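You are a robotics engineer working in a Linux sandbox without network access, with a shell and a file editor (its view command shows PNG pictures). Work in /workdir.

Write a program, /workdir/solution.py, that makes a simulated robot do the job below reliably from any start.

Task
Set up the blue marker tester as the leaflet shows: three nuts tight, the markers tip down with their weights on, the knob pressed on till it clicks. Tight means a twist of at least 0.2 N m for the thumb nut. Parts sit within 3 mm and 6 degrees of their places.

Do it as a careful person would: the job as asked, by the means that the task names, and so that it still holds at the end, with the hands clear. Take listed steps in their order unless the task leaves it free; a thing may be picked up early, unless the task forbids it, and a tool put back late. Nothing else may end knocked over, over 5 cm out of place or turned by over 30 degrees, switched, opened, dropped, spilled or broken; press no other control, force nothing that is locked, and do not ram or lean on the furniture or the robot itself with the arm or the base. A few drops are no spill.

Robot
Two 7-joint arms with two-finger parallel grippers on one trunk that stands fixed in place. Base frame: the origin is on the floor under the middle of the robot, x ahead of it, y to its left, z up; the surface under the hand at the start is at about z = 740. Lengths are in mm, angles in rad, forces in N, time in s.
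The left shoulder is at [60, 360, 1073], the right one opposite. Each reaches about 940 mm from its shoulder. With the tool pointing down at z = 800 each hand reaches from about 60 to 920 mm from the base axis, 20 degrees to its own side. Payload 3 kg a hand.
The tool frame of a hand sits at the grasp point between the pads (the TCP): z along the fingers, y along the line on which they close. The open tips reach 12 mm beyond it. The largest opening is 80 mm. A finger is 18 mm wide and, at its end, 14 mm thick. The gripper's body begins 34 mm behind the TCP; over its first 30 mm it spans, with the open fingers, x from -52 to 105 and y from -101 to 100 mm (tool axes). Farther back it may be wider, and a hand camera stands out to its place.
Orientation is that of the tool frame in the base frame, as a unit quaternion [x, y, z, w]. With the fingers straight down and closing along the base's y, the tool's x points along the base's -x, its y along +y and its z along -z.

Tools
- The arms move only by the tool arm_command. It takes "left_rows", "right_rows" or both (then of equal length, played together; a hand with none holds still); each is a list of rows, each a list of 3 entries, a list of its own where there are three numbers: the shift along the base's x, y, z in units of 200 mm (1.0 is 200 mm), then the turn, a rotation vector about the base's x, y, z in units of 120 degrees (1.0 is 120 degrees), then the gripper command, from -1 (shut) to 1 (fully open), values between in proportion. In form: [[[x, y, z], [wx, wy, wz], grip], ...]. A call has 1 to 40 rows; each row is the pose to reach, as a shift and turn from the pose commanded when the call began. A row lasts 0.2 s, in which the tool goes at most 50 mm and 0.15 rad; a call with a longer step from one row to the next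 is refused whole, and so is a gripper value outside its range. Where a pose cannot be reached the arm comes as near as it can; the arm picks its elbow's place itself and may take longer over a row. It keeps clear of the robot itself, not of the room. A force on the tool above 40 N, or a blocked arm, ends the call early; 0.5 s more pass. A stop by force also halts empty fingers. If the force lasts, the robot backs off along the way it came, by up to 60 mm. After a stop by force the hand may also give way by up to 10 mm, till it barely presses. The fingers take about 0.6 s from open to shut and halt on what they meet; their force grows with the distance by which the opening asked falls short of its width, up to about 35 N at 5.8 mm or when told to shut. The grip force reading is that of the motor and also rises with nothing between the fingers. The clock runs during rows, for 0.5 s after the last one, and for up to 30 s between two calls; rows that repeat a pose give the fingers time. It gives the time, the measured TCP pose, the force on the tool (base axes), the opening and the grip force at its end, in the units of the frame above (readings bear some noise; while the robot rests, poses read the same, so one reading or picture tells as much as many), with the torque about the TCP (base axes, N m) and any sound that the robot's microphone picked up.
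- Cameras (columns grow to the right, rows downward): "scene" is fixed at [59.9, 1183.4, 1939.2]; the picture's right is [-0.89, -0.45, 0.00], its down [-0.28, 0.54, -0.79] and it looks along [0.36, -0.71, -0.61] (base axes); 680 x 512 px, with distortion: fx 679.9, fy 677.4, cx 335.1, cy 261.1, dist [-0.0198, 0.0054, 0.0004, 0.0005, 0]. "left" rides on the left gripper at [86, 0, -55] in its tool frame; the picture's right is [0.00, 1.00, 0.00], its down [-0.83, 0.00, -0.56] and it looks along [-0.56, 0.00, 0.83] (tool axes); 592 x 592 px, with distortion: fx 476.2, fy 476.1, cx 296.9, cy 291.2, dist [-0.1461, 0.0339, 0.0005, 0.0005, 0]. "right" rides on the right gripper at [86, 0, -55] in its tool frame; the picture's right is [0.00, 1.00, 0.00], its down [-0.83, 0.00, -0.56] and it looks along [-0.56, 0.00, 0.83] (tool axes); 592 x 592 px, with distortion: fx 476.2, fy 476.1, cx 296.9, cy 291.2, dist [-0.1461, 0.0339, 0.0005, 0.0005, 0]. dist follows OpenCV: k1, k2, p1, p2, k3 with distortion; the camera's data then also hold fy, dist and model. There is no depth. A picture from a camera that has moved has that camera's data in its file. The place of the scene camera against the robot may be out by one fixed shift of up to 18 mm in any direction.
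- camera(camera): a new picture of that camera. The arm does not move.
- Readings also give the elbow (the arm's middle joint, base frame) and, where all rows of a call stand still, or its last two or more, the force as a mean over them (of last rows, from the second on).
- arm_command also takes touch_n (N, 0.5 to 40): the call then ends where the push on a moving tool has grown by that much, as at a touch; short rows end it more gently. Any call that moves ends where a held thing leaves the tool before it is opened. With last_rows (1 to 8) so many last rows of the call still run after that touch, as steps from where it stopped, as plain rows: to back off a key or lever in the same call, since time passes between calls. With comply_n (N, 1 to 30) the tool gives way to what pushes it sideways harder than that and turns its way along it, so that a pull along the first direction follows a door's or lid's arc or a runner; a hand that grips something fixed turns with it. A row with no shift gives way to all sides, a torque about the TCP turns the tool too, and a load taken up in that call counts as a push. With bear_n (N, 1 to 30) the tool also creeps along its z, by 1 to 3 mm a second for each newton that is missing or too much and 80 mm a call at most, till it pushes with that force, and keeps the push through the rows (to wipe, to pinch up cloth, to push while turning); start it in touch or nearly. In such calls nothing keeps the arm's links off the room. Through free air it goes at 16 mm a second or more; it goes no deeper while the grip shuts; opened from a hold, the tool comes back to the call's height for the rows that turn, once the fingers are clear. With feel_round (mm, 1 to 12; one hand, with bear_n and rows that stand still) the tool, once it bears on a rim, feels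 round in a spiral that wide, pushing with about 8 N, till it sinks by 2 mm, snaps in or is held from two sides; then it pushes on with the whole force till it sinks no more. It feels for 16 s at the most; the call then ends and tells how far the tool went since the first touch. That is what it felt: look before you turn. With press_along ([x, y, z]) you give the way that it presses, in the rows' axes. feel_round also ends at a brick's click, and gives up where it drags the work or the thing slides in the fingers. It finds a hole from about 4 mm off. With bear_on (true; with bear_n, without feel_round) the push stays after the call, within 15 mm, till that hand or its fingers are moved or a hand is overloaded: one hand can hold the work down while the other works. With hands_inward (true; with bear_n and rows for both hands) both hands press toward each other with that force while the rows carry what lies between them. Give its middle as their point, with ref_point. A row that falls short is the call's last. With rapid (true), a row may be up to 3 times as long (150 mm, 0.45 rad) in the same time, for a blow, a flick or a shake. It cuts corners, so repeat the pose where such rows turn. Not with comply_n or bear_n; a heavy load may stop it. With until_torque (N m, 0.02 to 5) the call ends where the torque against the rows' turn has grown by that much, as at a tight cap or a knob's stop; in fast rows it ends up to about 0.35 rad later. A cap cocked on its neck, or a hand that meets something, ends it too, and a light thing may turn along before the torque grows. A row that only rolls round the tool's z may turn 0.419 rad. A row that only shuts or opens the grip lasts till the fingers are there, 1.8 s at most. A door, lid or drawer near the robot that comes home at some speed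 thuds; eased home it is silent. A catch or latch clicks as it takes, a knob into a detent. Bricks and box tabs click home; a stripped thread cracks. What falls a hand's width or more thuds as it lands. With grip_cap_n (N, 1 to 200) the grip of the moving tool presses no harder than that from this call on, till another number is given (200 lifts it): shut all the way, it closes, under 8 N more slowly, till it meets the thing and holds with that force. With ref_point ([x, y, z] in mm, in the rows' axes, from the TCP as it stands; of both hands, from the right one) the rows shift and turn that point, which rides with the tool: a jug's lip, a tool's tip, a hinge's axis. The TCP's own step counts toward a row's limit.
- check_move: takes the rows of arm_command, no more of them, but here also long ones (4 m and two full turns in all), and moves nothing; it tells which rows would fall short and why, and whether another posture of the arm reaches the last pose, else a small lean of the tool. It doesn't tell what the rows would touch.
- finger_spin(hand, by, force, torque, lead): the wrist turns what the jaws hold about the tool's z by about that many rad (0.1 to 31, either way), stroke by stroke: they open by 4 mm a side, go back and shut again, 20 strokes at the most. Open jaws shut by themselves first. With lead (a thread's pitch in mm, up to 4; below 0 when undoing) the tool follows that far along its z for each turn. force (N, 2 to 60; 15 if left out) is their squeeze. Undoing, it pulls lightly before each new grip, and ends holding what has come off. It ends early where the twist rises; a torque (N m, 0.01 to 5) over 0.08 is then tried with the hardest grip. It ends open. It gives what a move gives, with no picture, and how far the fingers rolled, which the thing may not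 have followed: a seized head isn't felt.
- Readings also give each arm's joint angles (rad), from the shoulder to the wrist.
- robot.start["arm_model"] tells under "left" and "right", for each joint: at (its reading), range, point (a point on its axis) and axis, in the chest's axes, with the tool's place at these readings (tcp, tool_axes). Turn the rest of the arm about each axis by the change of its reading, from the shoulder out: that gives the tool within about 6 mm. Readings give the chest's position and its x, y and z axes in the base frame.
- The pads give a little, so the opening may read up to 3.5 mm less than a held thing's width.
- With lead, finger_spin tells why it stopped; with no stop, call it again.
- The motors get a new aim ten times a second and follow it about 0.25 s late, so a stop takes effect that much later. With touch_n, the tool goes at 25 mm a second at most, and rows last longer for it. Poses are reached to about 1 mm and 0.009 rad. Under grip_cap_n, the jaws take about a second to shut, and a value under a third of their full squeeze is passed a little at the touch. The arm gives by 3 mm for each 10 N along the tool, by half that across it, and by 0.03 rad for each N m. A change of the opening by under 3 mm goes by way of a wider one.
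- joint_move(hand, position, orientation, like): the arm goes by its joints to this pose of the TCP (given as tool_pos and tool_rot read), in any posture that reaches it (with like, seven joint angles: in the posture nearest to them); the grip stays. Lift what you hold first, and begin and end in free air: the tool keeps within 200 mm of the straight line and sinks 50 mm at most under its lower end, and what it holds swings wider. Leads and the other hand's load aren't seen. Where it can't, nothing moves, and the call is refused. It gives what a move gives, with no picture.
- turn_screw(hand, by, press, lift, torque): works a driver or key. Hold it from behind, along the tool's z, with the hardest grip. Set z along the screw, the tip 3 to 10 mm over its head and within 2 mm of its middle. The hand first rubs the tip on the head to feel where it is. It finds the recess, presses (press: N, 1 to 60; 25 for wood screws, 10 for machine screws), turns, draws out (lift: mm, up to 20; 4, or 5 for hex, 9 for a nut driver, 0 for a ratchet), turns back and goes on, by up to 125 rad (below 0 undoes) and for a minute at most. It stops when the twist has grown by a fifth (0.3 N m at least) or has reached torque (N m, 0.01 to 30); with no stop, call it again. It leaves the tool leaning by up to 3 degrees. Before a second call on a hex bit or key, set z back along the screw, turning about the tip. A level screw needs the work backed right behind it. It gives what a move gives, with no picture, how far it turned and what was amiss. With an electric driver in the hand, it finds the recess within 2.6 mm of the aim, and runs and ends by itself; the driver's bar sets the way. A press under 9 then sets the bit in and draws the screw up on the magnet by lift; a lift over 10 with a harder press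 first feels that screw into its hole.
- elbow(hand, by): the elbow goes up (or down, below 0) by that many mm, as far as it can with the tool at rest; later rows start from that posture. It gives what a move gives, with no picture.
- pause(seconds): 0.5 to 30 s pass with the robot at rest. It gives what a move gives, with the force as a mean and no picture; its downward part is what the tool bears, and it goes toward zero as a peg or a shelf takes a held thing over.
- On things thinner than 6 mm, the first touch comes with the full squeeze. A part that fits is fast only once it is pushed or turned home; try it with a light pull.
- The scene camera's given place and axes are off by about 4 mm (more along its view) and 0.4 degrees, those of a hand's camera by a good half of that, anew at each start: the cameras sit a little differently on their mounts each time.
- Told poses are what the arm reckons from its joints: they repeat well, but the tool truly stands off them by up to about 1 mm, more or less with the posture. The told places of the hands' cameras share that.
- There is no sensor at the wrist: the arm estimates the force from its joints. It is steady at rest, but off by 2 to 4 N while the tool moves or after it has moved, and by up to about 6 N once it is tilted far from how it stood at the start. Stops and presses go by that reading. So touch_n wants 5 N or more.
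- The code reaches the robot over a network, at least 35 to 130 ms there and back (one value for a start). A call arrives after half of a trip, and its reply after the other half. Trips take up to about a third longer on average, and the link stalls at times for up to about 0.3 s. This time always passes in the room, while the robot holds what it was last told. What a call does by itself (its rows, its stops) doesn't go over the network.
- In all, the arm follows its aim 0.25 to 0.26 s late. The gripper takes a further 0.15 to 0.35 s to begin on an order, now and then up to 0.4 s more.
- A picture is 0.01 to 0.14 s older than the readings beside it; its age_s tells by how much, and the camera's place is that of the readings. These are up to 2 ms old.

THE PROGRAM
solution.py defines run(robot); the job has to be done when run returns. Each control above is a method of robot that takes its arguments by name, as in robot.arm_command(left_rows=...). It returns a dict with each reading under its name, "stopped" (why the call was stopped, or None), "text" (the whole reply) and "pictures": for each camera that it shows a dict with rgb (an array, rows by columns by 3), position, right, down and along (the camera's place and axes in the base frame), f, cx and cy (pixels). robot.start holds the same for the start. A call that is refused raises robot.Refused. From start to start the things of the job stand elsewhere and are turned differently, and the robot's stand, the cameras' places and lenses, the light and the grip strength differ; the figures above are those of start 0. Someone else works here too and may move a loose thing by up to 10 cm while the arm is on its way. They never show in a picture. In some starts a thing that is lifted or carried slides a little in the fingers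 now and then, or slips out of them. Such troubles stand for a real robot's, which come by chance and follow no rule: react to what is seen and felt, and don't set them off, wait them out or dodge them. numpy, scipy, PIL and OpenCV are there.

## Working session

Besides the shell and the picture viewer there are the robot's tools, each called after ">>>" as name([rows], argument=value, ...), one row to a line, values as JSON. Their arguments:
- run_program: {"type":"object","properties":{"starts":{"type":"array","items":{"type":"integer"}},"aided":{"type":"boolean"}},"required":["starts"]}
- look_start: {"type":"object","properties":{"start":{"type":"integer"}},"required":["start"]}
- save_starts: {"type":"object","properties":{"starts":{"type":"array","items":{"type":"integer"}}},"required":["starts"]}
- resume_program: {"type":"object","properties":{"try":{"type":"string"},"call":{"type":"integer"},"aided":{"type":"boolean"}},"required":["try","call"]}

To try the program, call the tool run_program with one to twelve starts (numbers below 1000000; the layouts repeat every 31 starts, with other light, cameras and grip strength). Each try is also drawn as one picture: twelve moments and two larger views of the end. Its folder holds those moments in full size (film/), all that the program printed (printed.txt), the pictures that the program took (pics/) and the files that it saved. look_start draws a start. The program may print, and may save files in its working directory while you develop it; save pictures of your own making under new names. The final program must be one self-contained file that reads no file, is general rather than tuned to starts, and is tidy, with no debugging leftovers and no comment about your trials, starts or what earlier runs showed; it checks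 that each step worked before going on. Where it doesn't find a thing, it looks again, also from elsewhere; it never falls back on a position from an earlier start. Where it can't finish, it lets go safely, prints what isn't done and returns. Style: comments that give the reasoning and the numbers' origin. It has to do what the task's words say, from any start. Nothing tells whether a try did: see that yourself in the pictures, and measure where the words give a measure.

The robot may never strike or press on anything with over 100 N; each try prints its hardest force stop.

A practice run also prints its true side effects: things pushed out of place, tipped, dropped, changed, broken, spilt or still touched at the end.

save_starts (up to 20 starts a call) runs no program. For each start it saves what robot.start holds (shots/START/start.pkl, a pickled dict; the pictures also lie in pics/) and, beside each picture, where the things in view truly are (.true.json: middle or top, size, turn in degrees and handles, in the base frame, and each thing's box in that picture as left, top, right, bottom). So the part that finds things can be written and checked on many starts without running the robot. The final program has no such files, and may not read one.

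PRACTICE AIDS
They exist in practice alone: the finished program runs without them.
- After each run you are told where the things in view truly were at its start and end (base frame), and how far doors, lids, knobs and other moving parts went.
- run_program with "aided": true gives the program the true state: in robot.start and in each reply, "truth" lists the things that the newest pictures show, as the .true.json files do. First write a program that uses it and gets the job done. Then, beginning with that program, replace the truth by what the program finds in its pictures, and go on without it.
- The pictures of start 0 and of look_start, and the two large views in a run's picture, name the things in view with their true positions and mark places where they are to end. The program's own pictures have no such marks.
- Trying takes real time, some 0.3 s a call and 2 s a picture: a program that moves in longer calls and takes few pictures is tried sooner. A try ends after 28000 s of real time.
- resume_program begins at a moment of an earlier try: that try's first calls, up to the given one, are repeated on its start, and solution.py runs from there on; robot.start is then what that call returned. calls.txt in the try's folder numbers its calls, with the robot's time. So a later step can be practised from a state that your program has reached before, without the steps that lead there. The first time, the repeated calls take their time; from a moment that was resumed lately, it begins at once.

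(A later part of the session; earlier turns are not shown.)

```bash
cd /workdir && cat src/s6_plan.py
```

```text
# ---------------------------------------------------------------- where a hand can be

SIDES = {'left': 1, 'right': -1}
DOWN = np.diag([-1.0, 1.0, -1.0])  # the tool's axes with the fingers straight down
# From the arm's model: the wrist's centre lies 207 mm behind the grasp point and 88 mm toward the
# shoulder. Upper arm and forearm together span 719 mm; 4 mm are kept in hand.
WRIST_BACK, WRIST_ASIDE, UPPER_ARM, FOREARM, SPAN = 207, 88, 327, 393, 715
RELEASE = 10  # mm by which the fingers open to let go
ROLL_FREEDOM = 138  # degrees to either side of the last joint's middle; it has 164

# The hand's bulk in the tool frame: palm, body, sensor box, camera with its stalk, wrist link and handle.
HAND = Shape(Box((-20, -102, -62), (20, 102, -35)), Box((-31, -102, -110), (31, 102, -62)),
             Box((-52, -17, -82), (-28, 17, -46)), Box((78, -15, -84), (112, 15, -53)),
             Box((30, -10, -105), (85, 10, -72)), pin(45, -200, -110), Box((-22, -90, -155), (22, -25, -115)))


@functools.cache
def fingers(shut, wide):
    """The room that the fingers sweep between two openings."""
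    sections = (9, 0.5, 14, -8, 12), (10, 2, 21, -17, -8), (11, 2, 28, -35, -17)
    return Shape(*(Box((-x, min(ys), back), (x, max(ys), front)) for x, inner, outer, back, front in sections
                   for ys in np.outer([1, -1], [shut / 2 + inner, wide / 2 + outer])))


def shoulder(side):
    return np.array([60.0, 360.0 * SIDES[side], 1073.0])


def wrist_centres(side, ps, Rs):
    z = Rs[..., 2]
    back = ps - WRIST_BACK * z
    toward = shoulder(side) - back
    return back, back + WRIST_ASIDE * unit(toward - (toward * z).sum(-1, keepdims=True) * z)


def stretch(side, ps, Rs):
    return np.linalg.norm(wrist_centres(side, ps, Rs)[1] - shoulder(side), axis=-1)


def lean_and_roll(side, ps, Rs):
    """Splits the tool's turn into its lean from straight down (a level rotation vector), its yaw, and that
    yaw less the one at which the last joint stands in the middle of its range."""
    z = Rs[..., 2]
    lean = unit(np.cross(-UP, z)) * np.arccos(np.clip(-z[..., 2:], -1, 1))
    level = turn(-lean) @ Rs @ DOWN
    out = ps - shoulder(side)
    middle = np.arctan2(out[..., 1], out[..., 0]) - SIDES[side] * np.pi / 4
    roll = (np.arctan2(level[..., 1, 0], level[..., 0, 0]) - middle + np.pi) % (2 * np.pi) - np.pi
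    return lean, middle + roll, roll


BALL = 60 * sphere_of_axes(18)
BALL = BALL[BALL[:, 2] < 1]


def arm_points(side, ps, Rs):
    """Points on the underside of wrist and forearm. The arm picks its elbow itself, so only half of the
    elbow's possible rise is counted on. The forearm bulges toward the robot's middle."""
    back, wrist = wrist_centres(side, ps, Rs)
    home = shoulder(side) - wrist
    span = np.linalg.norm(home, axis=-1, keepdims=True)
    rise = 0.5 * np.arccos(np.clip((FOREARM ** 2 + span ** 2 - UPPER_ARM ** 2) / (2 * FOREARM * span), -1, 1))
    forearm = unit(unit(home) + UP * np.tan(rise))
    inward = unit(np.cross(UP, home)) * SIDES[side]
    centres = np.stack([back - 12 * Rs[..., 2], wrist, wrist + 70 * inward, wrist + 70 * inward + 80 * forearm,
                        wrist + 90 * forearm, wrist + 180 * forearm], 1)
    return (centres[:, :, None] + BALL).reshape(len(ps), -1, 3)


def posture_prices(side, ps, Rs, rise):
    """What speaks against each of these tool poses; infinite where the arm can't be there or rise from there."""
    lean, _, roll = lean_and_roll(side, ps, Rs)
    lean, roll = np.degrees(np.linalg.norm(lean, axis=1)), np.degrees(np.abs(roll))
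    span = np.maximum(stretch(side, ps, Rs), stretch(side, ps + rise * UP, Rs))
    price = (lean / 22) ** 2 + (roll / 110) ** 4 + (np.maximum(span - 700, 0) / 15) ** 2 + 6 * np.abs(Rs[:, 2, 1])
    return np.where((span < SPAN) & (roll < ROLL_FREEDOM) & (lean < 56), price, np.inf)


class Room:
    """The relief, grown sideways by about 1, 3, 6 and 12 mm, to tell how freely a hand can be somewhere."""
    PRICES = np.array([np.inf, 9, 3, 1, 0])  # for clearing none, one ... all of them

    def __init__(self, relief):
        self.layers = np.stack([grown(relief.heights, radius) for radius in (0, 1, 2.5, 5.5)], -1)

    def sinking(self, side, ps, Rs, shut, wide, load=None, every=1):
        """Per pose and layer: how deep the hand is in it. The finger tips keep 1.5 mm over what is below
        them, the rest 4 mm."""
        groups = [(fingers(shut, wide).skin(4.6), 1.5), (HAND.skin(12), 4)] + ([] if load is None else [(load, 0)])
        clouds = [(points[::every] @ Rs.transpose(0, 2, 1) + ps[:, None], gap) for points, gap in groups]
        clouds.append((arm_points(side, ps, Rs)[:, ::every], 4))
        return np.max([(self.layers[cell_of(cloud)] - cloud[..., 2:]).max(1) + gap for cloud, gap in clouds], axis=0)

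    def cheapest(self, side, ps, Rs, prices, shut, wides, bound):
        """The best of some priced tool poses once the room is counted in, if it is under the bound: its
        price, the pose, and the opening that has room there."""
        best = bound, None, None
        for extra, wide in zip((0, 3), wides):
            able = np.flatnonzero(prices + extra < best[0])
            if len(able):
                able = able[self.sinking(side, ps[able], Rs[able], shut, wide, every=17)[:, 0] <= 0]
            for batch in np.array_split(able[np.argsort(prices[able])], len(able) // 6 + 1):
                if not len(batch) or prices[batch[0]] + extra >= best[0]:
                    break
                sinking = self.sinking(side, ps[batch], Rs[batch], shut, wide)
                if np.abs(Rs[batch, 2, 1]).max() > 0.05:
                    above = ps[batch] + 18 * approach(Rs[batch])
                    sinking = np.maximum(sinking, self.sinking(side, above, Rs[batch], shut, wide))
                total = prices[batch] + extra + self.PRICES[(sinking <= 0).sum(1)]
                i = np.argmin(total)
                if total[i] < best[0]:
                    best = total[i], Pose(ps[batch[i]], Rs[batch[i]]), wide
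        return best


def approach(Rs):
    """The steepest way out of a grasp that keeps the part between the open fingers."""
    closing = Rs[..., 1]
    return unit(UP - closing * closing[..., 2:])


def between(side, start, end, shares):
    """Tool poses on the way from start to end. The yaw goes round the way that the last joint can."""
    leans, yaws, _ = lean_and_roll(side, np.array([start.p, end.p]), np.array([start.R, end.R]))
    weights = np.c_[1 - shares, shares]
    return weights @ [start.p, end.p], turn(weights @ leans) @ turn(np.outer(weights @ yaws, UP)) @ DOWN


def sweep(side, start, end):
    """The mm and the radians between two tool poses."""
    leans, yaws, _ = lean_and_roll(side, np.array([start.p, end.p]), np.array([start.R, end.R]))
    return np.linalg.norm(end.p - start.p), np.linalg.norm(leans[1] - leans[0]) + abs(yaws[1] - yaws[0])


def route(room, side, start, end, shut, wide, load):
    """The two corners of the lowest way up, across and down that keeps 14 mm above everything."""
    length, angle = sweep(side, start, end)
    shares = np.linspace(0, 1, int(max(length / 12, angle / 0.08)) + 2)
    lifts = np.maximum(room.sinking(side, *between(side, start, end, shares), shut, wide, load)[:, -1] + 14, 0)
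    slopes = np.arange(-300, 301, 5.0)
    firsts = np.max(lifts - slopes[:, None] * shares, axis=1)
    i = np.argmin(firsts ** 2 + (firsts + slopes) ** 2)
    return start.shifted(firsts[i] * UP), end.shifted((firsts[i] + slopes[i]) * UP)


def vantage(room, relief, side, tool, opening, centre, earlier=()):
    """A pose near the tool's, turned like it or with the fingers straight down, from which the camera
    sees a place from close by, past the things round it, and from another side than the earlier views."""
    upright = turn(UP * lean_and_roll(side, tool.p, tool.R)[1]) @ DOWN
    rays = unit([(x, y, 1) for x in (-0.35, 0, 0.35) for y in (-0.1, 0.05, 0.2, 0.35)])
    Rs = np.array([R for R in (tool.R, upright) for _ in range(4 * len(rays))])
    sights = np.concatenate([distance * rays @ (R @ NOMINAL_MOUNT.R).T for R in (tool.R, upright)
                             for distance in (150, 190, 240, 300)])
    ps = centre - sights - Rs @ NOMINAL_MOUNT.p
    worth = np.array([np.mean(~relief.hides(centre + 0.2 * BALL * [1, 1, -1], centre - sight)) for sight in sights])
    worth -= np.linalg.norm(ps - tool.p, axis=1) / 600 + 3 * np.maximum(unit(sights)[:, 2] + 0.72, 0)
    for view in earlier:
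        worth += np.minimum(np.linalg.norm(unit(sights) - unit(centre - view.eye), axis=1), 0.6)
    worth -= 9 * (stretch(side, ps, Rs) > SPAN) + 9 * (room.sinking(side, ps, Rs, opening, opening, every=3)[:, -1] > -8)
    i = np.argmax(worth)
    return Pose(ps[i], Rs[i]) if worth[i] > -5 else tool.shifted(60 * UP)


# ---------------------------------------------------------------- grasps

@dataclass(eq=False)
class Grasp:
    tool: Pose    # in the part's frame
    pitch: float  # degrees between the fingers and the part's axis
    price: float


@functools.cache
def grasps(kind):
    """Ways to pinch a part across its axis, the surest first: those in which the pads cover much of it."""
    low, high = kind.zone
    axis = np.outer(np.arange(low + 0.25, high, 0.5), UP)
    across = Pose(R=about_z(90 * (kind is BAR)))
    skin = across.inverse()(kind.shape.skin(4))
    pitches = [0] + [sign * a for a in (3, 6, 10, 15, 20, 25, 31, 37, 42, 47, 55, 133, 140) for sign in (1, -1)]
    found = []
    for pitch in pitches:
        R = turn([0, np.radians(pitch), 0]) @ DOWN
        # The finger tips' corners are 12 mm beyond the grasp point and 9 mm beside it.
        tips = 12 * abs(R[2, 2]) + 9 * abs(R[2, 0]) + 1.8
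        floor = DISC_FACE if kind is DISC else max(kind.bottom, high - 38)
        heights = floor + tips + np.array([0, 2.5, 5, 9, 13, 16.2, -4])
        # A part that lies on the table is gripped above its axis, so that the tips stay clear.
        asides = (0, -20, 20) if kind is BAR else (0, np.sign(pitch) * (17 - kind.width / 2))[:1 + (abs(pitch) > 28)]
        for height, aside in itertools.product(heights, asides):
            tool = Pose([aside, 0, height], R)
            # The pads reach from -9 to 9 across the fingers and from -7.5 to 10 along them.
            x, _, z = tool.inverse()(axis + [aside * (kind is BAR), 0, 0]).T
            covered = 0.5 * np.count_nonzero((np.abs(x) < 8.5) & (z > -7.5) & (z < 10))
            inside = tool.inverse()(skin)
            if covered >= 4.5 and not (HAND.holds(inside - 4 * UP).any() or
                                       fingers(kind.width + 2, kind.width + 14).holds(inside - 1.5 * UP).any()):
                found.append(Grasp(across @ tool, pitch, 6 * (1 - min(covered / min(high - low, 15), 1)) ** 1.5
                                   + (pitch / 30) ** 2 * (abs(pitch) < 90) + abs(aside) / 10))
    return sorted(found, key=lambda grasp: grasp.price)


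def yaws_about(pose, angles, tool):
    frames = pose.R @ turn(np.outer(np.radians(angles), UP))
    return frames @ tool.p + pose.p, frames @ tool.R


def round_about(kind, pose, tool):
    """The tool poses that hold a part this way, from all the sides from which it is alike."""
    return yaws_about(pose, np.arange(0, 360, 7.5 if kind.turned else 180), tool)


def ends_of(thing):
    """The poses that a thing can be taken to have: one that is alike at both ends has two."""
    poses = [thing.pose] + [thing.pose @ Pose(R=DOWN)] * thing.kind.two_ended
    return [pose for pose in poses if not thing.kind.two_ended or pose.tilt < 115]


@dataclass
class Plan:
    price: float
    side: str
    grasp: Grasp
    pick: Pose
    opening: float
    place: Pose

    @property
    def source(self):
        return self.pick @ self.grasp.tool.inverse()

    @property
    def target(self):
        return self.place @ self.grasp.tool.inverse()


def plan_move(room, thing, rests):
    """The best way to take a thing and set it down, or None. rests gives, for a grasp, groups of tool poses
    in which it may be set down, each with a price and the height from which it has to come."""
    kind, best, options = thing.kind, None, []
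    for grasp, side, part in itertools.product(grasps(kind), SIDES, ends_of(thing)):
        ps, Rs = round_about(kind, part, grasp.tool)
        if Rs[:, 2, 2].min() > -0.55 or (side, grasp.pitch) in thing.barred:
            continue
        picks = ps, Rs, posture_prices(side, ps, Rs, 60)
        for extra, ps, Rs, rise in rests(grasp) if np.isfinite(picks[2].min()) else ():
            places = ps, Rs, posture_prices(side, ps, Rs, rise)
            options.append((grasp.price + extra + picks[2].min() + places[2].min(), extra, side, grasp, picks, places))
    for least, extra, side, grasp, picks, places in sorted(options, key=lambda option: option[0]):
        bound = best.price - 0.2 if best else 99
        if least >= bound:
            break
        bound -= grasp.price + extra
        picking, pick, opening = room.cheapest(side, *picks, kind.width, kind.width + np.array([14, 7]), bound - places[2].min())
        if pick:
            placing, place, _ = room.cheapest(side, *places, kind.width, [kind.width + RELEASE], bound - picking)
            if place:
                best = Plan(grasp.price + extra + picking + placing, side, grasp, pick, opening, place)
    return best


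def seated_at(kind, goal, rise):
    """For plan_move: the part is to be fitted at the goal."""
    return lambda grasp: [(0, *round_about(kind, goal, grasp.tool), rise)] * (abs(grasp.pitch) <= kind.lean)


def on_table(kind, spots):
    """For plan_move: the part is to stand at one of the spots. Let go within 15 degrees of that, it rocks
    upright. One that is upside down is first laid on its side; a marker can only lie."""
    def rests(grasp):
        lying = kind is MARKER or abs(grasp.pitch) > 90
        steep = abs(grasp.pitch) > 30 and kind.size < 30
        for slant, drop in itertools.product((0, 8, 15) if steep else (0,), (0, 3)):
            R = turn([0, -np.sign(grasp.pitch + 0.1) * np.radians(90 * lying + slant), 0])
            height = TABLE + drop + (underside(kind, R[:, 2]) if kind.turned else -kind.bottom)
            if (R @ grasp.tool.axis)[2] < -0.55 and (drop == 0 or abs(grasp.pitch) > 30):
                for price, spot, yaws in spots:
                    yield (price + slant / 4 + drop + 20 * (abs(grasp.pitch) > 90),
                           *yaws_about(Pose([*spot, height]), yaws, Pose(R=R) @ grasp.tool), 40)
    return rests


def free_spots(relief, kind, near, goal):
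    """Bare places for a part, with a price and the yaws at which it fits there: the best one that both hands
    reach, and the best one for the hand that is nearer to the goal. What the hand must pass over is kept away."""
    clear, tall = (cv2.distanceTransform((relief.heights < TABLE + height).astype(np.uint8), cv2.DIST_L2, 5) * CELL
                   for height in (1, 39))
    cells = CELLS[::4, ::4].reshape(-1, 2)
    distances = np.array([np.linalg.norm(cells - shoulder(side)[:2], axis=-1) for side in SIDES])
    nearer = np.argmin([np.linalg.norm(goal - shoulder(side)) for side in SIDES])
    long = kind in (BAR, MARKER)
    found = []
    for price, distance in (0, distances.max(0)), (1, distances[nearer]):
        able = cells[(distance < 740) & (distances.min(0) > 400) & (cells[:, 0] > 430)]
        choices = []
        for yaw in (0, 45, 90, 135) if long else (0,):
            along = about_z(yaw)[:2, int(kind is BAR)] * long
            spine = able[:, None] + np.linspace(-1, 1, 15)[:, None] * along * (kind.size - kind.width / 2)
            gap = clear[cell_of(spine)].min(1) - (kind.width / 2 if long else kind.size)
            worth = np.minimum(gap, 38) + 0.2 * np.minimum(tall[cell_of(able)], 130) - 0.02 * np.linalg.norm(able - near[:2], axis=1)
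            i = np.argmax(worth - 99 * (gap < 6))
            choices.append((price + (64 - worth[i]) / 10 + 99 * (gap[i] < 6), able[i], np.arange(yaw, 360, 180 if long else 15)))
        found += sorted(choices, key=lambda choice: choice[0])[:2]
    return found


def plan_strokes(room, nut):
    """The hand that turns a nut best, its first pose, and the degrees that it can then turn clockwise."""
    best = 0, None, None, 0
    for side, pitch in itertools.product(SIDES, (0, 3, -3, 6, -6, 10, -10, 15, -15)):
        R = turn([0, np.radians(pitch), 0]) @ DOWN
        ps, Rs = round_about(NUT, nut, Pose([0, 0, 7.8 + abs(pitch) / 8], R))
        roll = lean_and_roll(side, ps, Rs)[2]
        free = (np.abs(roll) < np.radians(116)) & (stretch(side, ps + 15 * UP, Rs) < SPAN)
        if free.any():
            free[free] = room.sinking(side, ps[free], Rs[free], NUT.width, NUT.width + RELEASE)[:, 2] <= 0
        for is_free, run in itertools.groupby(np.argsort(-roll), key=lambda i: free[i]):
            run = list(run)
            angle = 7.5 * (len(run) - 1)
            # Only a hand that stands straight on the nut may roll fast.
            worth = angle / (1 + 0.3 * abs(pitch)) * is_free
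            if worth > best[0]:
                best = worth, side, Pose(ps[run[0]], Rs[run[0]]), angle
    return best[1:]
```

```bash
cd /workdir && cat src/s7_arm.py src/s8_scene.py
```

```text
# ---------------------------------------------------------------- the arms

ROW_SHIFT, ROW_TURN = 45, 0.14  # mm and radians per row, a little under the robot's limits
ROW_ROLL = 0.4                  # the same for a row that only rolls about the fingers
TOUCH = 8                       # N; the force reading is off by up to 4 N in motion
ALOFT = 1060                    # a height at which a hand is clear of everything


class Trouble(Exception):
    """Something didn't go as planned; the scene has to be looked at again."""


class Hands:
    """The two arms and their latest readings."""

    def __init__(self, robot):
        self.robot, self.readings = robot, robot.start
        self.clicked = False
        self.arms = {side: Arm(self, side) for side in SIDES}

    def drive(self, paths, **options):
        """Plays rows of (pose, opening) for one arm or both. Gives the reason of a stop, or None."""
        origins = {arm: arm.pose for arm in paths}
        length = max(map(len, paths.values()))
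        for first in range(0, length, 40):
            rows = {}
            for arm, path in paths.items():
                origin = origins[arm]
                piece = (path + path[-1:] * length)[first:min(first + 40, length)]
                rows[arm.side + '_rows'] = [[((pose.p - origin.p) / 200).tolist(),
                                             (turn_vector(pose.R @ origin.R.T) / np.radians(120)).tolist(),
                                             float(opening) / 40 - 1] for pose, opening in piece]
                origins[arm], arm.opening = piece[-1]
            try:
                self.readings = self.robot.arm_command(**rows, **options)
            except self.robot.Refused as refusal:
                raise Trouble(f'a move was refused: {refusal}') from None
            self.clicked |= bool(re.search('heard:.*(snap|click)', self.readings['text']))
            if self.readings['stopped']:
                return self.readings['stopped']
        return None

    def use(self, side, room):
        """One arm works at a time; the other waits well to its own side."""
        for arm in self.arms.values():
            if arm.side != side:
                arm.park(room)
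        return self.arms[side]


class Arm:
    def __init__(self, hands, side):
        self.hands, self.side = hands, side
        self.opening = self.width           # as last told
        self.mount, self.cast = None, None  # of its camera, once they are measured
        self.thing, self.held = None, None  # what it holds, and that thing's pose in the tool frame
        self.source = None                  # where it took that thing from

    def reading(self, name):
        return self.hands.readings[f'{self.side}_{name}']

    @property
    def pose(self):
        return Pose(self.reading('tool_pos'), Rotation.from_quat(self.reading('tool_rot')).as_matrix())

    @property
    def width(self):
        return self.reading('grip_width')

    @property
    def load(self):
        """The pose of what it holds."""
        return self.pose @ self.held

    def carrying(self, pose):
        """The tool pose that gives this pose to what it holds."""
        return pose @ self.held.inverse()

    def leg(self, start, end, step=ROW_SHIFT, opening=None):
        """The rows of a straight move."""
        length, angle = sweep(self.side, start, end)
        count = int(max(length / step, angle / ROW_TURN)) + 1
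        return [(Pose(p, R), self.opening if opening is None else opening)
                for p, R in zip(*between(self.side, start, end, np.arange(1, count + 1) / count))]

    def play(self, rows, **options):
        """Plays rows; only a stop that the options ask for is no trouble."""
        stop = self.hands.drive({self: rows}, **options)
        if self.thing and ('left the tool' in (stop or '') or not self.grips(self.thing.kind)):
            name, self.thing = self.thing.kind.name, None
            raise Trouble(f'the {name} slipped out of the {self.side} hand')
        if stop and (not options or 'passed its limit' in stop):
            raise Trouble(f'the {self.side} arm met something: {stop}')
        return stop

    def grips(self, kind):
        """The pads give, so the opening reads up to 3.5 mm less than what they hold."""
        return kind.width - 4.5 < self.width < kind.width + 3

    def move(self, end, step=20):
        rows = self.leg(self.pose, end, step)
        self.play(rows + rows[-1:])

    def feel(self, *corners, force=TOUCH):
        """Goes slowly from corner to corner, and tells whether it met something on the way."""
        rows = [row for start, end in zip(corners, corners[1:]) for row in self.leg(start, end, 5)]
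        return bool(self.play(rows + rows[-1:], touch_n=force))

    def screw_rows(self, angle, opening, slowly=False):
        """The rows of a turn about the vertical that follows a right-hand thread. They start from the pose
        as it is, so that no strain builds up from one grip on a fixed thing to the next."""
        start = self.pose
        straight = start.tilt > 178.5
        count = int(abs(angle) / (0.1 if slowly else ROW_ROLL if straight else ROW_TURN)) + 1
        rows = [(Pose(start.p + a * PITCH / (2 * np.pi) * UP, turn(a * (-start.axis if straight else UP)) @ start.R), opening)
                for a in np.linspace(0, angle, count + 1)[1:]]
        return rows + rows[-1:]

    def set_fingers(self, opening):
        self.play([(self.pose, opening)])

    def let_go(self):
        """Opens the fingers a little, and draws them off along their own line."""
        self.thing = None
        self.set_fingers(min(self.width + RELEASE + 1, 80))
        self.move(self.pose.shifted(20 * approach(self.pose.R)), 8)

    def travel(self, room, end, opening=None):
        """Up, across and down. The arm lags, so it rests for a row or two at each corner."""
        start = self.pose
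        widths = sorted([self.width, self.width if opening is None else opening])
        load = self.held(self.thing.kind.shape.skin(4)) if self.thing else None
        first, second = route(room, self.side, start, end, *widths, load)
        up = self.leg(start, first, 20) if first.p[2] > start.p[2] + 0.5 else []
        across = self.leg(first, second, opening=opening)
        down = self.leg(second, end, 20, opening) if second.p[2] > end.p[2] + 0.5 else []
        self.play(up + up[-1:] + across + across[-1:] + across[-1:] * bool(down) + down + down[-1:])
        length, angle = sweep(self.side, self.pose, end)
        if length > 8 or angle > 0.08:
            raise Trouble(f'the {self.side} arm fell short of its aim by {length:.0f} mm')

    def land(self, room, end, beyond=0):
        """Comes down to a pose, by touch wherever the hand is within 6 mm of something. Gives the mm that it fell short."""
        near = room.sinking(self.side, end.p[None], end.R[None], self.width, self.width)[0, 2]
        above = end.shifted(18 * approach(end.R))
        top = above.shifted(max(10, near - 12) * UP)
        self.travel(room, top)
        self.feel(top, above, end.shifted(-beyond * UP))
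        return self.pose.p[2] - end.p[2]

    def park(self, room):
        place = Pose([400, 480 * SIDES[self.side], ALOFT], DOWN)
        if np.linalg.norm(self.pose.p - place.p) > 20:
            self.travel(room, place)

    def picture(self):
        return self.hands.robot.camera(camera=self.side)['pictures'][self.side], self.pose, self.width

    def view(self, picture, tool, width, *blind):
        return View(picture, tool @ self.mount, self.cast, [*map(tool, finger_hulls(width)), *blind])

    def look(self):
        return self.view(*self.picture())

    def look_past_load(self):
        """Takes a picture, and corrects from it how the part sits between the pads: they fix it across, but
        it may have slid down or swung between them. Gives the view of what lies beyond."""
        kind, shot = self.thing.kind, self.picture()
        across = self.pose.R[:, 1]
        axes = np.array([unit(np.cross(across, UP)), across, approach(self.pose.R)]).T
        views = [self.view(*shot).closer(self.load.p, kind.size + 20, 2.5)]
        starts = [self.pose @ Pose(R=turn([0, np.radians(a), 0])) @ self.held for a in (0, -9, 9)]
        fits = [fit(kind.shape, start.shifted(-slide * UP), views, [0.5, 0.15, 2, 0.4, 3, 0.4], WIDE, axes=axes)
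                for slide in (0, 5, 10) for start in starts]
        best = max(score for _, score in fits)
        if best > SEEN:
            self.held = self.pose.inverse() @ next(pose for pose, score in fits if score > 0.9 * best)
        return self.view(*shot, self.load(kind.shape.skin(4)))


def looking_from(side, eye, yaw, pitch):
    """The tool pose that puts the camera at eye, or as near to it as the arm reaches."""
    R = about_z(yaw) @ turn([0, np.radians(pitch), 0]) @ DOWN
    pose = Pose(eye - R @ NOMINAL_MOUNT.p, R)
    while stretch(side, pose.p, pose.R) > 705:
        pose = pose.shifted(5 * unit(shoulder(side) - pose.p) * [1, 1, 0])
    return pose


# ---------------------------------------------------------------- the scene

MOVABLE = MARKER, PILLAR, DISC, BAR, *SMALL_KINDS  # those that are the most trouble to move come first
DEAR = 14  # the price of a move above which it is better to set the part down elsewhere first


class Scene:
    """What is known about the things on the table, and what can be done with them."""

    def __init__(self):
        self.things, self.ghosts, self.ground, self.tester = [], [], BARE_TABLE, None

    def without(self, *gone):
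        return [thing for thing in self.things if thing not in gone]

    def relief(self, *gone):
        return Relief(self.ground, self.without(*gone))

    def room(self, *gone):
        return Room(self.relief(*gone))

    def loose(self, *kinds):
        return [thing for thing in self.things if thing.kind in kinds and not thing.fitted]

    def missing(self, *kinds):
        return [kind for kind in kinds for _ in range(kind.count - sum(thing.kind is kind for thing in self.things))]

    def goal(self, step):
        return self.tester.pose @ Pose([*step.at, step.seat])

    # ---- seeing

    def take_stock(self, views):
        """Keeps what still lies where it lay, and looks for the rest: the large things by their
        footprints, pillars and markers on the board, and then all that is left anywhere."""
        first = not self.tester
        if first:
            self.tester = Thing(TESTER, find_flat(TESTER, views, *blue_maps(views), range(-45, 45, 5))[0], fitted=True)
            self.things = [self.tester]
        else:
            steady(views, [self.tester, *self.loose(BOARD)], self.relief())
        for thing in self.loose(BOARD, *MOVABLE):
            pose = self.find_again(thing, views)
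            if not pose:
                self.things.remove(thing)
            elif not agree(thing.kind, pose, thing.pose, 2):
                thing.pose = pose
        covered, bare = mat_maps(views)
        for kind in self.missing(BOARD, DISC, BAR):
            self.find_large(kind, views, covered, bare)
        if first:
            steady(views, self.things, self.relief())
            for thing in self.things:
                thing.pose = fit(thing.kind.shape, thing.pose, views, FLAT, cover=self.relief(thing))[0]
            self.ground = foreign_ground(covered, bare, self.relief(), self.tester.pose)
        self.find_racked(views)
        self.things += find_parts(views, self.things, self.ground, self.missing(*SMALL_KINDS, PILLAR, MARKER), self.ghosts)
        self.name_colours(views)

    def find_large(self, kind, views, covered, bare):
        known = self.relief()
        free = known.heights == TABLE
        yaws = {BOARD: range(-180, 180, 4), DISC: [0], BAR: range(0, 180, 4)}[kind]
        pose, score = find_flat(kind, views, covered * free, np.maximum(bare, 0.7 * ~free).astype(np.float32), yaws, known)
        if score > SEEN:
            self.things.append(Thing(kind, pose))

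    def find_racked(self, views):
        for board in self.loose(BOARD):
            places = [Thing(PILLAR, board.pose @ Pose([*at, 35])) for at in PILLAR_PEGS]
            places += [Thing(MARKER, board.pose @ Pose([*at, 70])) for at in RACK_HOLES]
            vacant = [thing for thing in places if all(
                np.linalg.norm(thing.pose.p - other.pose.p) > 14 for other in self.loose(thing.kind))]
            for thing, (pose, score) in sorted(((thing, self.refit(thing, views)) for thing in vacant), key=lambda entry: -entry[1][1]):
                if score > SEEN and self.missing(thing.kind):
                    self.things.append(Thing(thing.kind, pose))

    def name_colours(self, views):
        """There is one marker of each colour; those without a name get the names that suit them best."""
        markers = [marker for marker in self.loose(MARKER) if not marker.colour]
        shares = [colour_shares(views, marker.pose, self.relief(marker)) for marker in markers]
        names = itertools.permutations({'black', 'blue', 'red'} - {thing.colour for thing in self.things}, len(markers))
        for marker, name in zip(markers, max(names, key=lambda order: sum(map(dict.get, shares, order)))):
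            marker.colour = name

    def refit(self, thing, views):
        """The fit of a thing from the pose that it should have, and its score."""
        kind, cover = thing.kind, self.relief(thing)
        if thing.lodged:
            doubt = [1, 1, 3, 2, 2, 0.5]
        else:
            doubt = [3, 3, 0, *[2 * (kind in (PILLAR, MARKER) and thing.pose.tilt < 20)] * 2, 3]
        # Of a tall part the upper end is what shows, and what matters.
        focus = thing.pose([0, 0, max(kind.top - 20, 0) * (thing.pose.tilt < 20) * kind.turned])
        near = best_views(views, focus, cover) if len(views) > 2 and kind.turned else views
        density = 1.4 if len(views) > 2 else 2.2
        return fit(kind.shape, thing.pose, [view.closer(thing.pose.p, kind.size + 20, density) for view in near],
                   doubt, (12, *WIDE), cover)

    def find_again(self, thing, views):
        """Where the views show a thing that was known before, or None if it isn't there."""
        if thing.lodged or thing.kind.size > 30:
            pose, score = self.refit(thing, views)
            return pose if score > SEEN else None
        site = Site(views, thing.pose.p, self.without(thing), self.relief(thing), thing.kind.size + 22)
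        worth, pose = site.identify(thing.kind, 9, thing.pose) if site.views else (0, None)
        return pose if worth > LIKELY else None

    def drift(self, view, *gone):
        """The arm's reckoning is off by up to 1 mm, by its posture. This gives the shift from the map to
        where the tester and the parts that sit snugly on it are for the arm as it stands."""
        anchors = [thing for thing in self.things if thing.fitted and thing.kind in (TESTER, KNOB, DISC, NUT, PILLAR)]
        centre = self.tester.pose.p
        return fit(Group(anchors, centre), Pose(centre), [view], [1.2, 1.2, 0.5, 0, 0, 0.2], (12, *WIDE),
                   self.relief(*gone))[0] @ Pose(-centre)

    def sight(self, step, view, held):
        """A step's goal, and the middle of the mouth that leads to it, as this view shows them."""
        drift = self.drift(view, held)
        mouth = self.tester.pose([*step.at, step.mouth])
        mate = min((thing for thing in self.things if thing.fitted and thing.kind is step.mate),
                   key=lambda thing: np.linalg.norm(thing.pose.p - mouth))
        play = 2 if step.mate is MARKER else 0.8
        seen = fit(mate.kind.shape, drift @ mate.pose, [view.closer(drift(mouth), 24, 2.5)], [play, play, 0.2, 0, 0, 0],
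                   WIDE, self.relief(mate, held))[0]
        mouth = seen(mate.pose.inverse()(mouth))
        goal = drift @ self.goal(step)
        return Pose(np.r_[mouth[:2], goal.p[2]], goal.R) if step.mate is TESTER else goal, mouth

    # ---- planning

    def parts_for(self, step):
        """Those nearest to the tester come first, since it grows round them."""
        return sorted((thing for thing in self.loose(step.kind) if thing.colour == step.colour),
                      key=lambda thing: np.linalg.norm((thing.pose.p - self.tester.pose.p)[:2]))

    def riders(self, thing):
        """The parts that lie or lean on a thing."""
        top = grown(Relief(BARE_TABLE, [thing]).heights, 1.5)
        found = []
        for other in self.loose(*MOVABLE):
            points = other.skin()
            below = top[cell_of(points)]
            aloft = leans(other.pose) or points[:, 2].min() > TABLE + 3
            if aloft and other.pose.p[2] > thing.pose.p[2] - 3 * (not leans(thing.pose)) and other is not thing and np.any(
                    (below > TABLE) & (np.abs(points[:, 2] - below) < 2.5)):
                found.append(other)
        return found

    def choose(self, step):
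        """A part for the step and the plan that takes it straight to its place; None for what there isn't."""
        offers = []
        for thing in self.parts_for(step):
            rests = seated_at(step.kind, self.goal(step).shifted(step.left_over * UP), step.depth + 30)
            plan = None if self.riders(thing) else plan_move(self.room(thing), thing, rests)
            if plan and (plan.price < DEAR or thing.moves):
                return thing, plan
            aside = self.plan_aside(thing)
            if plan and not (aside and aside.price + 8 < plan.price):
                offers.append((plan.price, thing, plan))
            else:
                offers.append((aside.price + 8 if aside else 99, thing, None))
        return min(offers, key=lambda offer: offer[0])[1:] if offers else (None, None)

    def plan_aside(self, thing, *gone):
        """The plan that sets a thing down on a bare place, were those others gone."""
        if any(rider not in gone for rider in self.riders(thing)):
            return None
        spots = free_spots(self.relief(thing), thing.kind, thing.pose.p, self.tester.pose.p)
        return plan_move(self.room(thing, *gone), thing, on_table(thing.kind, spots))

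    def neighbours(self, thing):
        return [other for kind in MOVABLE for other in self.loose(kind) if other is not thing
                and np.linalg.norm(other.pose.p - thing.pose.p) < other.kind.size + 130]

    def next_aside(self, thing, waiting=()):
        """What has to be set aside next so that this thing can be, with its plan; None if there is no way."""
        plan = self.plan_aside(thing)
        if plan and plan.price < 2 * DEAR:
            return thing, plan
        gone = [other for other in self.neighbours(thing) if other not in waiting]
        freest = self.plan_aside(thing, *gone) if len(waiting) < 3 else None
        for other in list(gone) if freest else ():
            trial = self.plan_aside(thing, *(rest for rest in gone if rest is not other))
            if trial and trial.price < max(1.5 * DEAR, freest.price + 4):
                gone.remove(other)
        for other in gone[::-1] if freest else ():
            found = self.next_aside(other, (*waiting, thing))
            if found:
                return found
        return (thing, plan) if plan else None

    def urgent(self, steps):
        """Goes through the steps in thought, and gives the parts that had better be set aside at once:
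        they won't go straight to their places, and will be harder to get at when they are due."""
        future, found = copy.copy(self), []
        for step in steps:
            thing, plan = future.choose(step)
            if thing and not plan:
                now, then = self.plan_aside(thing), future.plan_aside(thing)
                if now and (not then or now.price + 1 < then.price) or not future.plan_aside(thing, *future.neighbours(thing)):
                    found.append(thing)
            future.things = future.without(thing) + [Thing(step.kind, self.goal(step), fitted=True)]
        return found


def leans(pose):
    return abs(pose.tilt - 90 * round(pose.tilt / 90)) > 4


def change(kind, old, new):
    """The least motion that takes a part from one pose to another that looks the same as new."""
    if kind.turned:
        R = swing(old.axis, new.axis * (-1 if kind.two_ended and new.axis @ old.axis < 0 else 1))
    else:
        R = min((new.R @ about_z(a) @ old.R.T for a in (0, 180)), key=lambda R: -np.trace(R))
    return Pose(new.p, R) @ Pose(-old.p)


def agree(kind, one, other, mm, degrees=10):
    return (np.linalg.norm(one.p - other.p) < mm
            and np.degrees(np.linalg.norm(turn_vector(change(kind, one, other).R))) < degrees)
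```

```bash
cd /workdir && cat src/s9_job.py foot.py
```

```text
# ---------------------------------------------------------------- the job

# The survey: where the left and the right camera go, from the tester's middle, and the hands' yaw and
# pitch. From 400 mm over the mat each place is seen twice or more; the last two stops look straight
# down into the gap behind the tester.
SURVEY = (((-270, 400), (-270, 20), 0, 18), ((-270, 200), (-270, -200), 0, 18),
          ((-90, 170), (-70, -220), 0, 15), ((-70, 400), (-90, 20), 0, 15),
          ((110, 380), (110, 20), 180, 34), ((110, 170), (110, -190), 180, 34))
SURVEY_SHIFTS = (0, 0), (-25, -50), (20, 50), (-40, 20), (10, -90)  # so that no survey repeats the last
HOVER = 18      # mm over a mouth from which the camera sees past the held part
TIGHT = 0.3     # N m: half as much again as is asked, and under the 0.4 at which the pads slip on a nut
MOST_FAILURES = 6  # of one step


class Job:
    def __init__(self, robot):
        self.hands, self.scene, self.steps = Hands(robot), Scene(), leaflet()
        self.surveys = 0

    @property
    def undone(self):
        return [step for step in self.steps if not step.thing]

    def work(self):
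        """Whatever goes wrong, the answer is the same: empty the hands, look at everything again, go on."""
        while self.undone and self.undone[0].failures < MOST_FAILURES:
            try:
                self.survey()
                for thing in self.scene.urgent(self.undone):
                    self.get_out(thing)
                for step in self.undone:
                    self.perform(step)
                self.inspect()
            except Trouble as trouble:
                print(f'Looking again: {trouble}.')
                for step in self.undone[:1]:
                    step.failures += 1
                self.empty_hands()

    def empty_hands(self):
        """Puts back what is held where it came from, and lifts both hands clear."""
        for arm in self.hands.arms.values():
            with contextlib.suppress(Trouble):
                if arm.thing:
                    thing, room = arm.thing, self.scene.room(arm.thing)
                    arm.land(room, arm.carrying(arm.source), beyond=2)
                    thing.pose, thing.lodged = arm.load, False
            with contextlib.suppress(Trouble):
                if arm.pose.p[2] < ALOFT - 60:
                    arm.let_go()
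            with contextlib.suppress(Trouble):
                arm.park(self.scene.room())

    # ---- looking

    def rough_centre(self):
        """The tester is the one large blue thing in the first pictures."""
        if self.scene.tester:
            return self.scene.tester.pose.p[:2]
        views = [View(picture, Pose(picture['position'], np.array([picture[axis] for axis in ('right', 'down', 'along')]).T),
                      colour_cast([picture])) for picture in self.hands.robot.start['pictures'].values()]
        return footprint_matches(TESTER, *blue_maps(views), range(-45, 45, 5))[0].p[:2]

    def survey(self):
        centre = self.rough_centre() + SURVEY_SHIFTS[self.surveys % len(SURVEY_SHIFTS)]
        self.surveys += 1
        shots = {arm: [] for arm in self.hands.arms.values()}
        for *places, yaw, pitch in SURVEY:
            paths = {arm: arm.leg(arm.pose, looking_from(arm.side, np.r_[centre + at, TABLE + 400], yaw, pitch), opening=80)
                     for arm, at in zip(shots, places)}
            stop = self.hands.drive({arm: rows + rows[-1:] * 2 for arm, rows in paths.items()})
            if stop:
                raise Trouble(f'an arm met something: {stop}')
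            for arm in shots:
                shots[arm].append(arm.picture())
        for arm in shots:
            if not arm.mount:
                pictures = [picture for picture, _, _ in shots[arm]]
                arm.mount, arm.cast = true_mount(pictures[:3], arm.width)[0], colour_cast(pictures)
        self.scene.take_stock([arm.view(*shot) for arm in shots for shot in shots[arm]])

    def examine(self, arm, thing, tool, opening):
        """Looks at a thing from close by, and gives its pose or None. If it isn't as expected, or
        leans on something, a second picture from another side decides."""
        scene, views = self.scene, []
        room, relief = scene.room(), scene.relief(thing)
        top = thing.pose.p + max(thing.skin(4)[:, 2].max() - thing.pose.p[2] - 20, 0) * UP
        while len(views) < 2:
            arm.travel(room, vantage(room, relief, arm.side, tool, opening, top, views), opening)
            views.append(arm.look())
            seen = scene.find_again(thing, views)
            if seen and agree(thing.kind, seen, thing.pose, 4) and not leans(seen):
                break
        return seen

    def lose(self, thing):
        self.scene.things.remove(thing)
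        self.scene.ghosts.append(thing)
        return Trouble(f'the {thing.kind.name} is not where it was')

    def inspect(self):
        """A last look at the parts that nothing holds down."""

    # ---- moving parts

    def take(self, thing, plan):
        """Grips a thing and gives the arm; gives None if it lies otherwise than the plan has it."""
        scene, kind = self.scene, thing.kind
        arm = self.hands.use(plan.side, scene.room())
        seen = self.examine(arm, thing, plan.pick, plan.opening)
        if not seen:
            # A part that a new survey has found again at a doubtful place is tried by touch.
            if not haunted(scene.ghosts, kind, thing.pose):
                raise self.lose(thing)
            seen = thing.pose
        moved, same = change(kind, thing.pose, seen), agree(kind, seen, thing.pose, 6)
        thing.pose, pick, room = seen, moved @ plan.pick, scene.room(thing)
        if not same or room.sinking(arm.side, pick.p[None], pick.R[None], kind.width, plan.opening)[0, 0] > 0.5:
            return None
        barred, thing.barred = thing.barred, (*thing.barred, (plan.side, plan.grasp.pitch))
        arm.travel(scene.room(), pick.shifted(18 * approach(pick.R) + 10 * UP), plan.opening)
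        if arm.land(room, pick) > 3:
            raise Trouble(f'the fingers met something at the {kind.name}')
        arm.set_fingers(0)
        if not arm.grips(kind):
            raise self.lose(thing)
        # The pads centre the part between them and square it up.
        arm.thing, arm.source, thing.barred = thing, moved @ plan.source, barred
        arm.held = Pose(arm.pose.inverse()(seen.p) * [1, 0, 1], plan.grasp.tool.R.T)
        arm.move(arm.pose.shifted(18 * approach(pick.R)), 8)
        return arm

    def set_aside(self, thing, plan):
        arm = self.take(thing, plan)
        if not arm:
            return
        if arm.land(self.scene.room(thing), arm.carrying(plan.target), beyond=3) > 12:
            raise Trouble(f'the place meant for the {thing.kind.name} is taken')
        pose, release = arm.load, arm.pose
        axis = unit(pose.axis * [1, 1, 0]) if pose.tilt > 45 else UP
        height = TABLE + (underside(thing.kind, axis) if thing.kind.turned else -thing.kind.bottom)
        thing.pose = Pose(pose.p, swing(pose.axis, axis) @ pose.R).at_height(height)
        thing.lodged, thing.barred, thing.moves = False, (), thing.moves + 1
        arm.let_go()
        seen = self.examine(arm, thing, release, arm.opening)
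        if not seen:
            raise self.lose(thing)
        thing.pose = seen

    def make_way(self, thing):
        """Sets aside the thing, or the next one that is in its way."""
        found = self.scene.next_aside(thing)
        if not found:
            thing.barred = ()
            raise Trouble(f'no way to get at the {thing.kind.name}')
        self.set_aside(*found)

    def get_out(self, thing):
        moves = thing.moves
        for _ in range(10):
            if thing.moves == moves:
                self.make_way(thing)

    def fetch(self, step):
        """Gets the step's part into a hand, in a grasp with which it can be fitted."""
        for _ in range(14):
            thing, plan = self.scene.choose(step)
            if not thing:
                raise Trouble(f'no {step.kind.name} is to be seen')
            if not plan:
                self.make_way(thing)
            elif arm := self.take(thing, plan):
                return arm, plan
        raise Trouble(f'no grasp suits the {step.kind.name}')

    # ---- fitting parts

    def perform(self, step):
        goal = self.scene.goal(step)
        thing = next((thing for thing in self.parts_for_goal(step)), None)
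        if not thing:
            arm, plan = self.fetch(step)
            thing = arm.thing
            self.insert(arm, step, arm.carrying(plan.target))
            self.check(arm, step, thing, step.left_over)
        if step.kind is NUT:
            self.check(self.tighten(step, thing), step, thing, 0)
        thing.pose, thing.fitted, step.thing = goal, True, thing
        print(f'Fitted {step.title}.')

    def parts_for_goal(self, step):
        """After trouble, the part may be at its place already."""
        for thing in self.scene.parts_for(step):
            off = thing.pose.p - self.scene.goal(step).p
            if np.hypot(*off[:2]) < 3 and -3 < off[2] < step.left_over + 2.5 and (self.hands.clicked or step.kind is not KNOB):
                yield thing

    def aim(self, arm, step, room):
        """From the hover, gives the tool poses that have the part upright at the mouth and at the goal."""
        for _ in range(3):
            goal, mouth = self.scene.sight(step, arm.look_past_load(), arm.thing)
            upright = change(step.kind, arm.load, goal) @ arm.load
            entry = arm.carrying(Pose(mouth - step.kind.bottom * UP, upright.R))
            length, angle = sweep(arm.side, arm.pose, entry.shifted(HOVER * UP))
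            if length < 5 and angle < 0.05:
                break
            arm.travel(room, entry.shifted(HOVER * UP))
        return entry, arm.carrying(upright).shifted(step.left_over * UP)

    def insert(self, arm, step, place):
        """Lowers the part by touch. Once it is 5 mm in, it is steered to its place on the tester: parts with
        play would else add their errors up. If it stops short, the hand feels round for the way in."""
        thing, room = arm.thing, self.scene.room(arm.thing)
        arm.travel(room, place.shifted((step.depth - step.left_over + HOVER) * UP))
        for attempt in range(3):
            entry, home = self.aim(arm, step, room)
            thing.pose, thing.lodged = self.scene.goal(step).shifted(step.left_over * UP), True
            arm.move(entry.shifted(4 * UP), 8)
            inside = entry.shifted(-min(5, step.depth - step.left_over) * UP)
            arm.feel(entry.shifted(4 * UP), inside, home, home.shifted(-4 * UP), force=TOUCH + 6 * (step.kind is KNOB))
            if self.short(arm, step, home) and attempt:
                arm.play([(arm.pose, 0)] * 2, bear_n=12 + 10 * (step.kind is KNOB), feel_round=4, press_along=[0, 0, -1])
                arm.feel(arm.pose, arm.pose.at_height(home.p[2] - 4))
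            if not self.short(arm, step, home):
                return arm.let_go()
            arm.move(entry.shifted(HOVER * UP), 8)
        raise Trouble(f"{step.title} doesn't go home")

    def short(self, arm, step, home):
        if step.kind is KNOB:
            return not self.hands.clicked
        return arm.pose.p[2] - home.p[2] > (1.8 if step.kind is NUT else 3)

    def check(self, arm, step, thing, height):
        """Looks whether the part, now let go, sits where it should."""
        goal = thing.pose = self.scene.goal(step).shifted(height * UP)
        seen = self.examine(arm, thing, arm.pose.shifted(-20 * UP), arm.opening)
        if not seen:
            raise self.lose(thing)
        if not agree(step.kind, seen, goal, 4, 6):
            thing.pose = seen
            raise Trouble(f"{step.title} doesn't sit right")

    def tighten(self, step, nut):
        """Turns a nut down stroke by stroke, within the angle in which the hand has room. It is tight
        when a slow stroke meets the torque at once."""
        side, start, degrees = plan_strokes(self.scene.room(nut), self.scene.goal(step))
        if not degrees:
            raise Trouble(f'no room to turn {step.title}')
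        arm, wide = self.hands.use(side, self.scene.room()), NUT.width + RELEASE
        seen = self.examine(arm, nut, start, wide)
        if not seen:
            raise self.lose(nut)
        start = start.shifted((seen.p - self.scene.goal(step).p) * [1, 1, 0])
        arm.travel(self.scene.room(), start.shifted(28 * UP), wide)
        if arm.land(self.scene.room(nut), start) > 3:
            raise Trouble(f'the fingers met something at {step.title}')
        stroke, turned, stopped = np.radians(degrees), 0.0, False
        # Twice the turns that the thread has, in case the pads slip.
        while turned < 2 * 2 * np.pi * step.left_over / PITCH:
            arm.set_fingers(0)
            if not arm.grips(NUT):
                raise Trouble(f'{step.title} is not on its thread')
            careful, before = stopped, arm.pose
            stopped = arm.play(arm.screw_rows(-stroke, 0, careful), until_torque=TIGHT)
            angle = lean_and_roll(side, before.p, before.R)[1] - lean_and_roll(side, arm.pose.p, arm.pose.R)[1]
            turned += max(angle, 0.2)
            if careful and stopped and angle < 0.5:
                arm.let_go()
                return arm
            arm.play([(arm.pose, wide)] + arm.screw_rows(angle, wide))
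        raise Trouble(f"{step.title} doesn't get tight")


def run(robot):
    job = Job(robot)
    try:
        job.work()
    finally:
        job.empty_hands()
        print('Not done: ' + ', '.join(step.title for step in job.undone) + '.' if job.undone else 'The tester is set up.')


# ================================================================ DEV FOOTER
import pickle, time, traceback
np.set_printoptions(precision=1, suppress=True, linewidth=220)
LOG = open('log.txt', 'w')
SHOTS, STATE = [], dict(truth=None, job=None, calls=0, tag='', pics=0)
TRUE = {'ring': 'thrust ring', 'nut': 'thumb nut', 'bush': 'guide bush', 'weight': 'load weight', 'knob': 'knob', 'disc': 'test disc',
        'bar': 'bridge bar', 'marker': 'test marker', 'pillar': 'pillar', 'board': 'board', 'tester': 'tester'}
def log(*a):
    job = STATE['job']
    print(f"[{job.hands.readings['time'] if job else 0:6.1f} c{STATE['calls']}]", *a, file=LOG, flush=True)
def fp(p): return 'None' if p is None else f'{p.p} T{p.tilt:.1f}'
def vs_truth(kind, pose):
    ts = [t for t in STATE['truth'] or [] if TRUE[kind.name] in t['name']]
    if pose is None or not ts: return ''
    t = min(ts, key=lambda t: np.linalg.norm(pose.p - t['centre']))
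    return f" err {pose.p - t['centre']} trueT{t['tilt']}" if np.linalg.norm(pose.p - t['centre']) < 30 else ' (no truth)'
class Spy:
    def __init__(s, robot): s.r, s.start, s.Refused = robot, robot.start, robot.Refused
    def camera(s, **k):
        r = s.r.camera(**k); STATE['calls'] += 1; STATE['truth'] = r.get('truth'); return r
    def __getattr__(s, name):
        def call(**k):
            STATE['calls'] += 1
            r = getattr(s.r, name)(**k)
            h = 'left' if 'left_rows' in k or k.get('hand') == 'left' else 'right'
            extra = [l[:160] for l in r['text'].split('\n') if not l.startswith(('left_', 'right_', 'chest', 'time', 'right joints', 'left joints', 'truth', 'stopped in', 'stops so'))]
            opts = {a: b for a, b in k.items() if 'rows' not in a}
            print(f"      . {r['time']} c{STATE['calls']} {h[0]} n{len(k.get(h + '_rows', []))} {opts or ''} p{r[h + '_tool_pos']} F{r[h + '_contact_force']} T{r[h + '_torque']} w{r[h + '_grip_width']} e{r[h + '_elbow'][2]:.0f}",
                  (r['stopped'] or '')[:110], extra or '', file=LOG, flush=True)
            return r
        return call
def wrap(owner, name, after=None, before=None):
    get = (lambda: owner[name]) if isinstance(owner, dict) else (lambda: getattr(owner, name))
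    f = get()
    def g(*a, **k):
        if before: before(*a, **k)
        t = time.process_time(); r = f(*a, **k)
        if after: log(f'{name}:', after(r, *a, **k), f'({time.process_time() - t:.1f}s)')
        return r
    owner.__setitem__(name, g) if isinstance(owner, dict) else setattr(owner, name, g)
def pack(things): return [(t.kind.name, t.pose.p, t.pose.R, t.colour, t.lodged, t.fitted) for t in things]
def keep(r, arm):
    job = STATE['job']
    SHOTS.append(dict(hand=arm.side, pic={**r[0], 'rgb': cv2.imencode('.png', r[0]['rgb'])[1]}, tool=(r[1].p, r[1].R), width=r[2], truth=STATE['truth'], call=STATE['calls'],
                      things=pack(job.scene.things), held=arm.thing and (job.scene.things.index(arm.thing), arm.held.p, arm.held.R),
                      step=job.steps.index(job.undone[0]) if job.undone else 18))
    return f'#{len(SHOTS) - 1}'
def plan_text(p): return 'None' if not p else f'{p.side} price {p.price:.1f} pitch {p.grasp.pitch} at {p.grasp.tool.p} open {p.opening:.0f} pick {p.pick.p} lean {180 - p.pick.tilt:.0f} yaw {p.pick.yaw + 180:.0f} place {p.place.p} lean {180 - p.place.tilt:.0f} yaw {p.place.yaw + 180:.0f}'
wrap(Arm, 'picture', keep)
wrap(Scene, 'take_stock', lambda r, s, v: ''.join(f'\n    {t.colour}{t.kind.name} {fp(t.pose)}' for t in s.things if not t.fitted or t is s.tester) + f'\n    missing {[k.name for k in s.missing(*MOVABLE)]}')
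wrap(Scene, 'urgent', lambda r, s, st: [f'{t.kind.name} {fp(t.pose)}' for t in r])
wrap(Scene, 'refit', lambda r, s, t, v: f'{t.kind.name} {fp(r[0])} score {r[1]:.2f}')
wrap(Scene, 'drift', lambda r, s, *a: f'{r(s.tester.pose.p) - s.tester.pose.p} yaw {r.yaw:.2f}')
wrap(Scene, 'sight', lambda r, s, st, *a: f'goal {r[0].p} mouth {r[1]}')
wrap(Arm, 'look_past_load', lambda r, a: f'held {a.held.p} load {fp(a.load)}' + vs_truth(a.thing.kind, a.load), lambda a: log('   before: held', a.held.p, fp(a.load)))
wrap(Job, 'examine', lambda r, j, a, t, *x: f'{t.kind.name} was {fp(t.pose)} seen {fp(r)}' + vs_truth(t.kind, r))
wrap(Job, 'take', None, lambda j, t, p: log('TAKE', t.colour + t.kind.name, fp(t.pose), plan_text(p)))
wrap(Job, 'set_aside', None, lambda j, t, p: log('ASIDE', t.kind.name))
wrap(Job, 'perform', None, lambda j, s: log('STEP', s.title))
wrap(Job, 'short', lambda r, j, a, s, h: f'{r} {a.pose.p - h.p}')
wrap(globals(), 'plan_strokes', lambda r, *a: f'{r[0]} {fp(r[1])} {r[2]}')
wrap(globals(), 'true_mount', lambda r, *a: f'{r[0].p} {r[1]:.2f}')
_init = Job.__init__
def _new(j, robot): _init(j, robot); STATE['job'] = j
Job.__init__ = _new
_print, _run = print, run
def print(*a, **k):
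    if 'file' in k: return _print(*a, **k)
    log('PRINT', *a)
    if not str(a[0]).startswith('Fitted'): _print(f"t{STATE['job'].hands.readings['time']:.0f} c{STATE['calls']}", *[str(x)[:200] for x in a])
def run(robot):
    try:
        _run(Spy(robot))
    except Exception:
        _print(traceback.format_exc()[-1500:]); log(traceback.format_exc())
    job = STATE['job']
    pickle.dump(dict(shots=SHOTS, ground=cv2.imencode('.png', (job.scene.ground - TABLE).astype(np.uint16))[1],
                     cams={s: (a.mount.p, a.mount.R, a.cast) for s, a in job.hands.arms.items() if a.mount}), open('shots.pkl', 'wb'))
```

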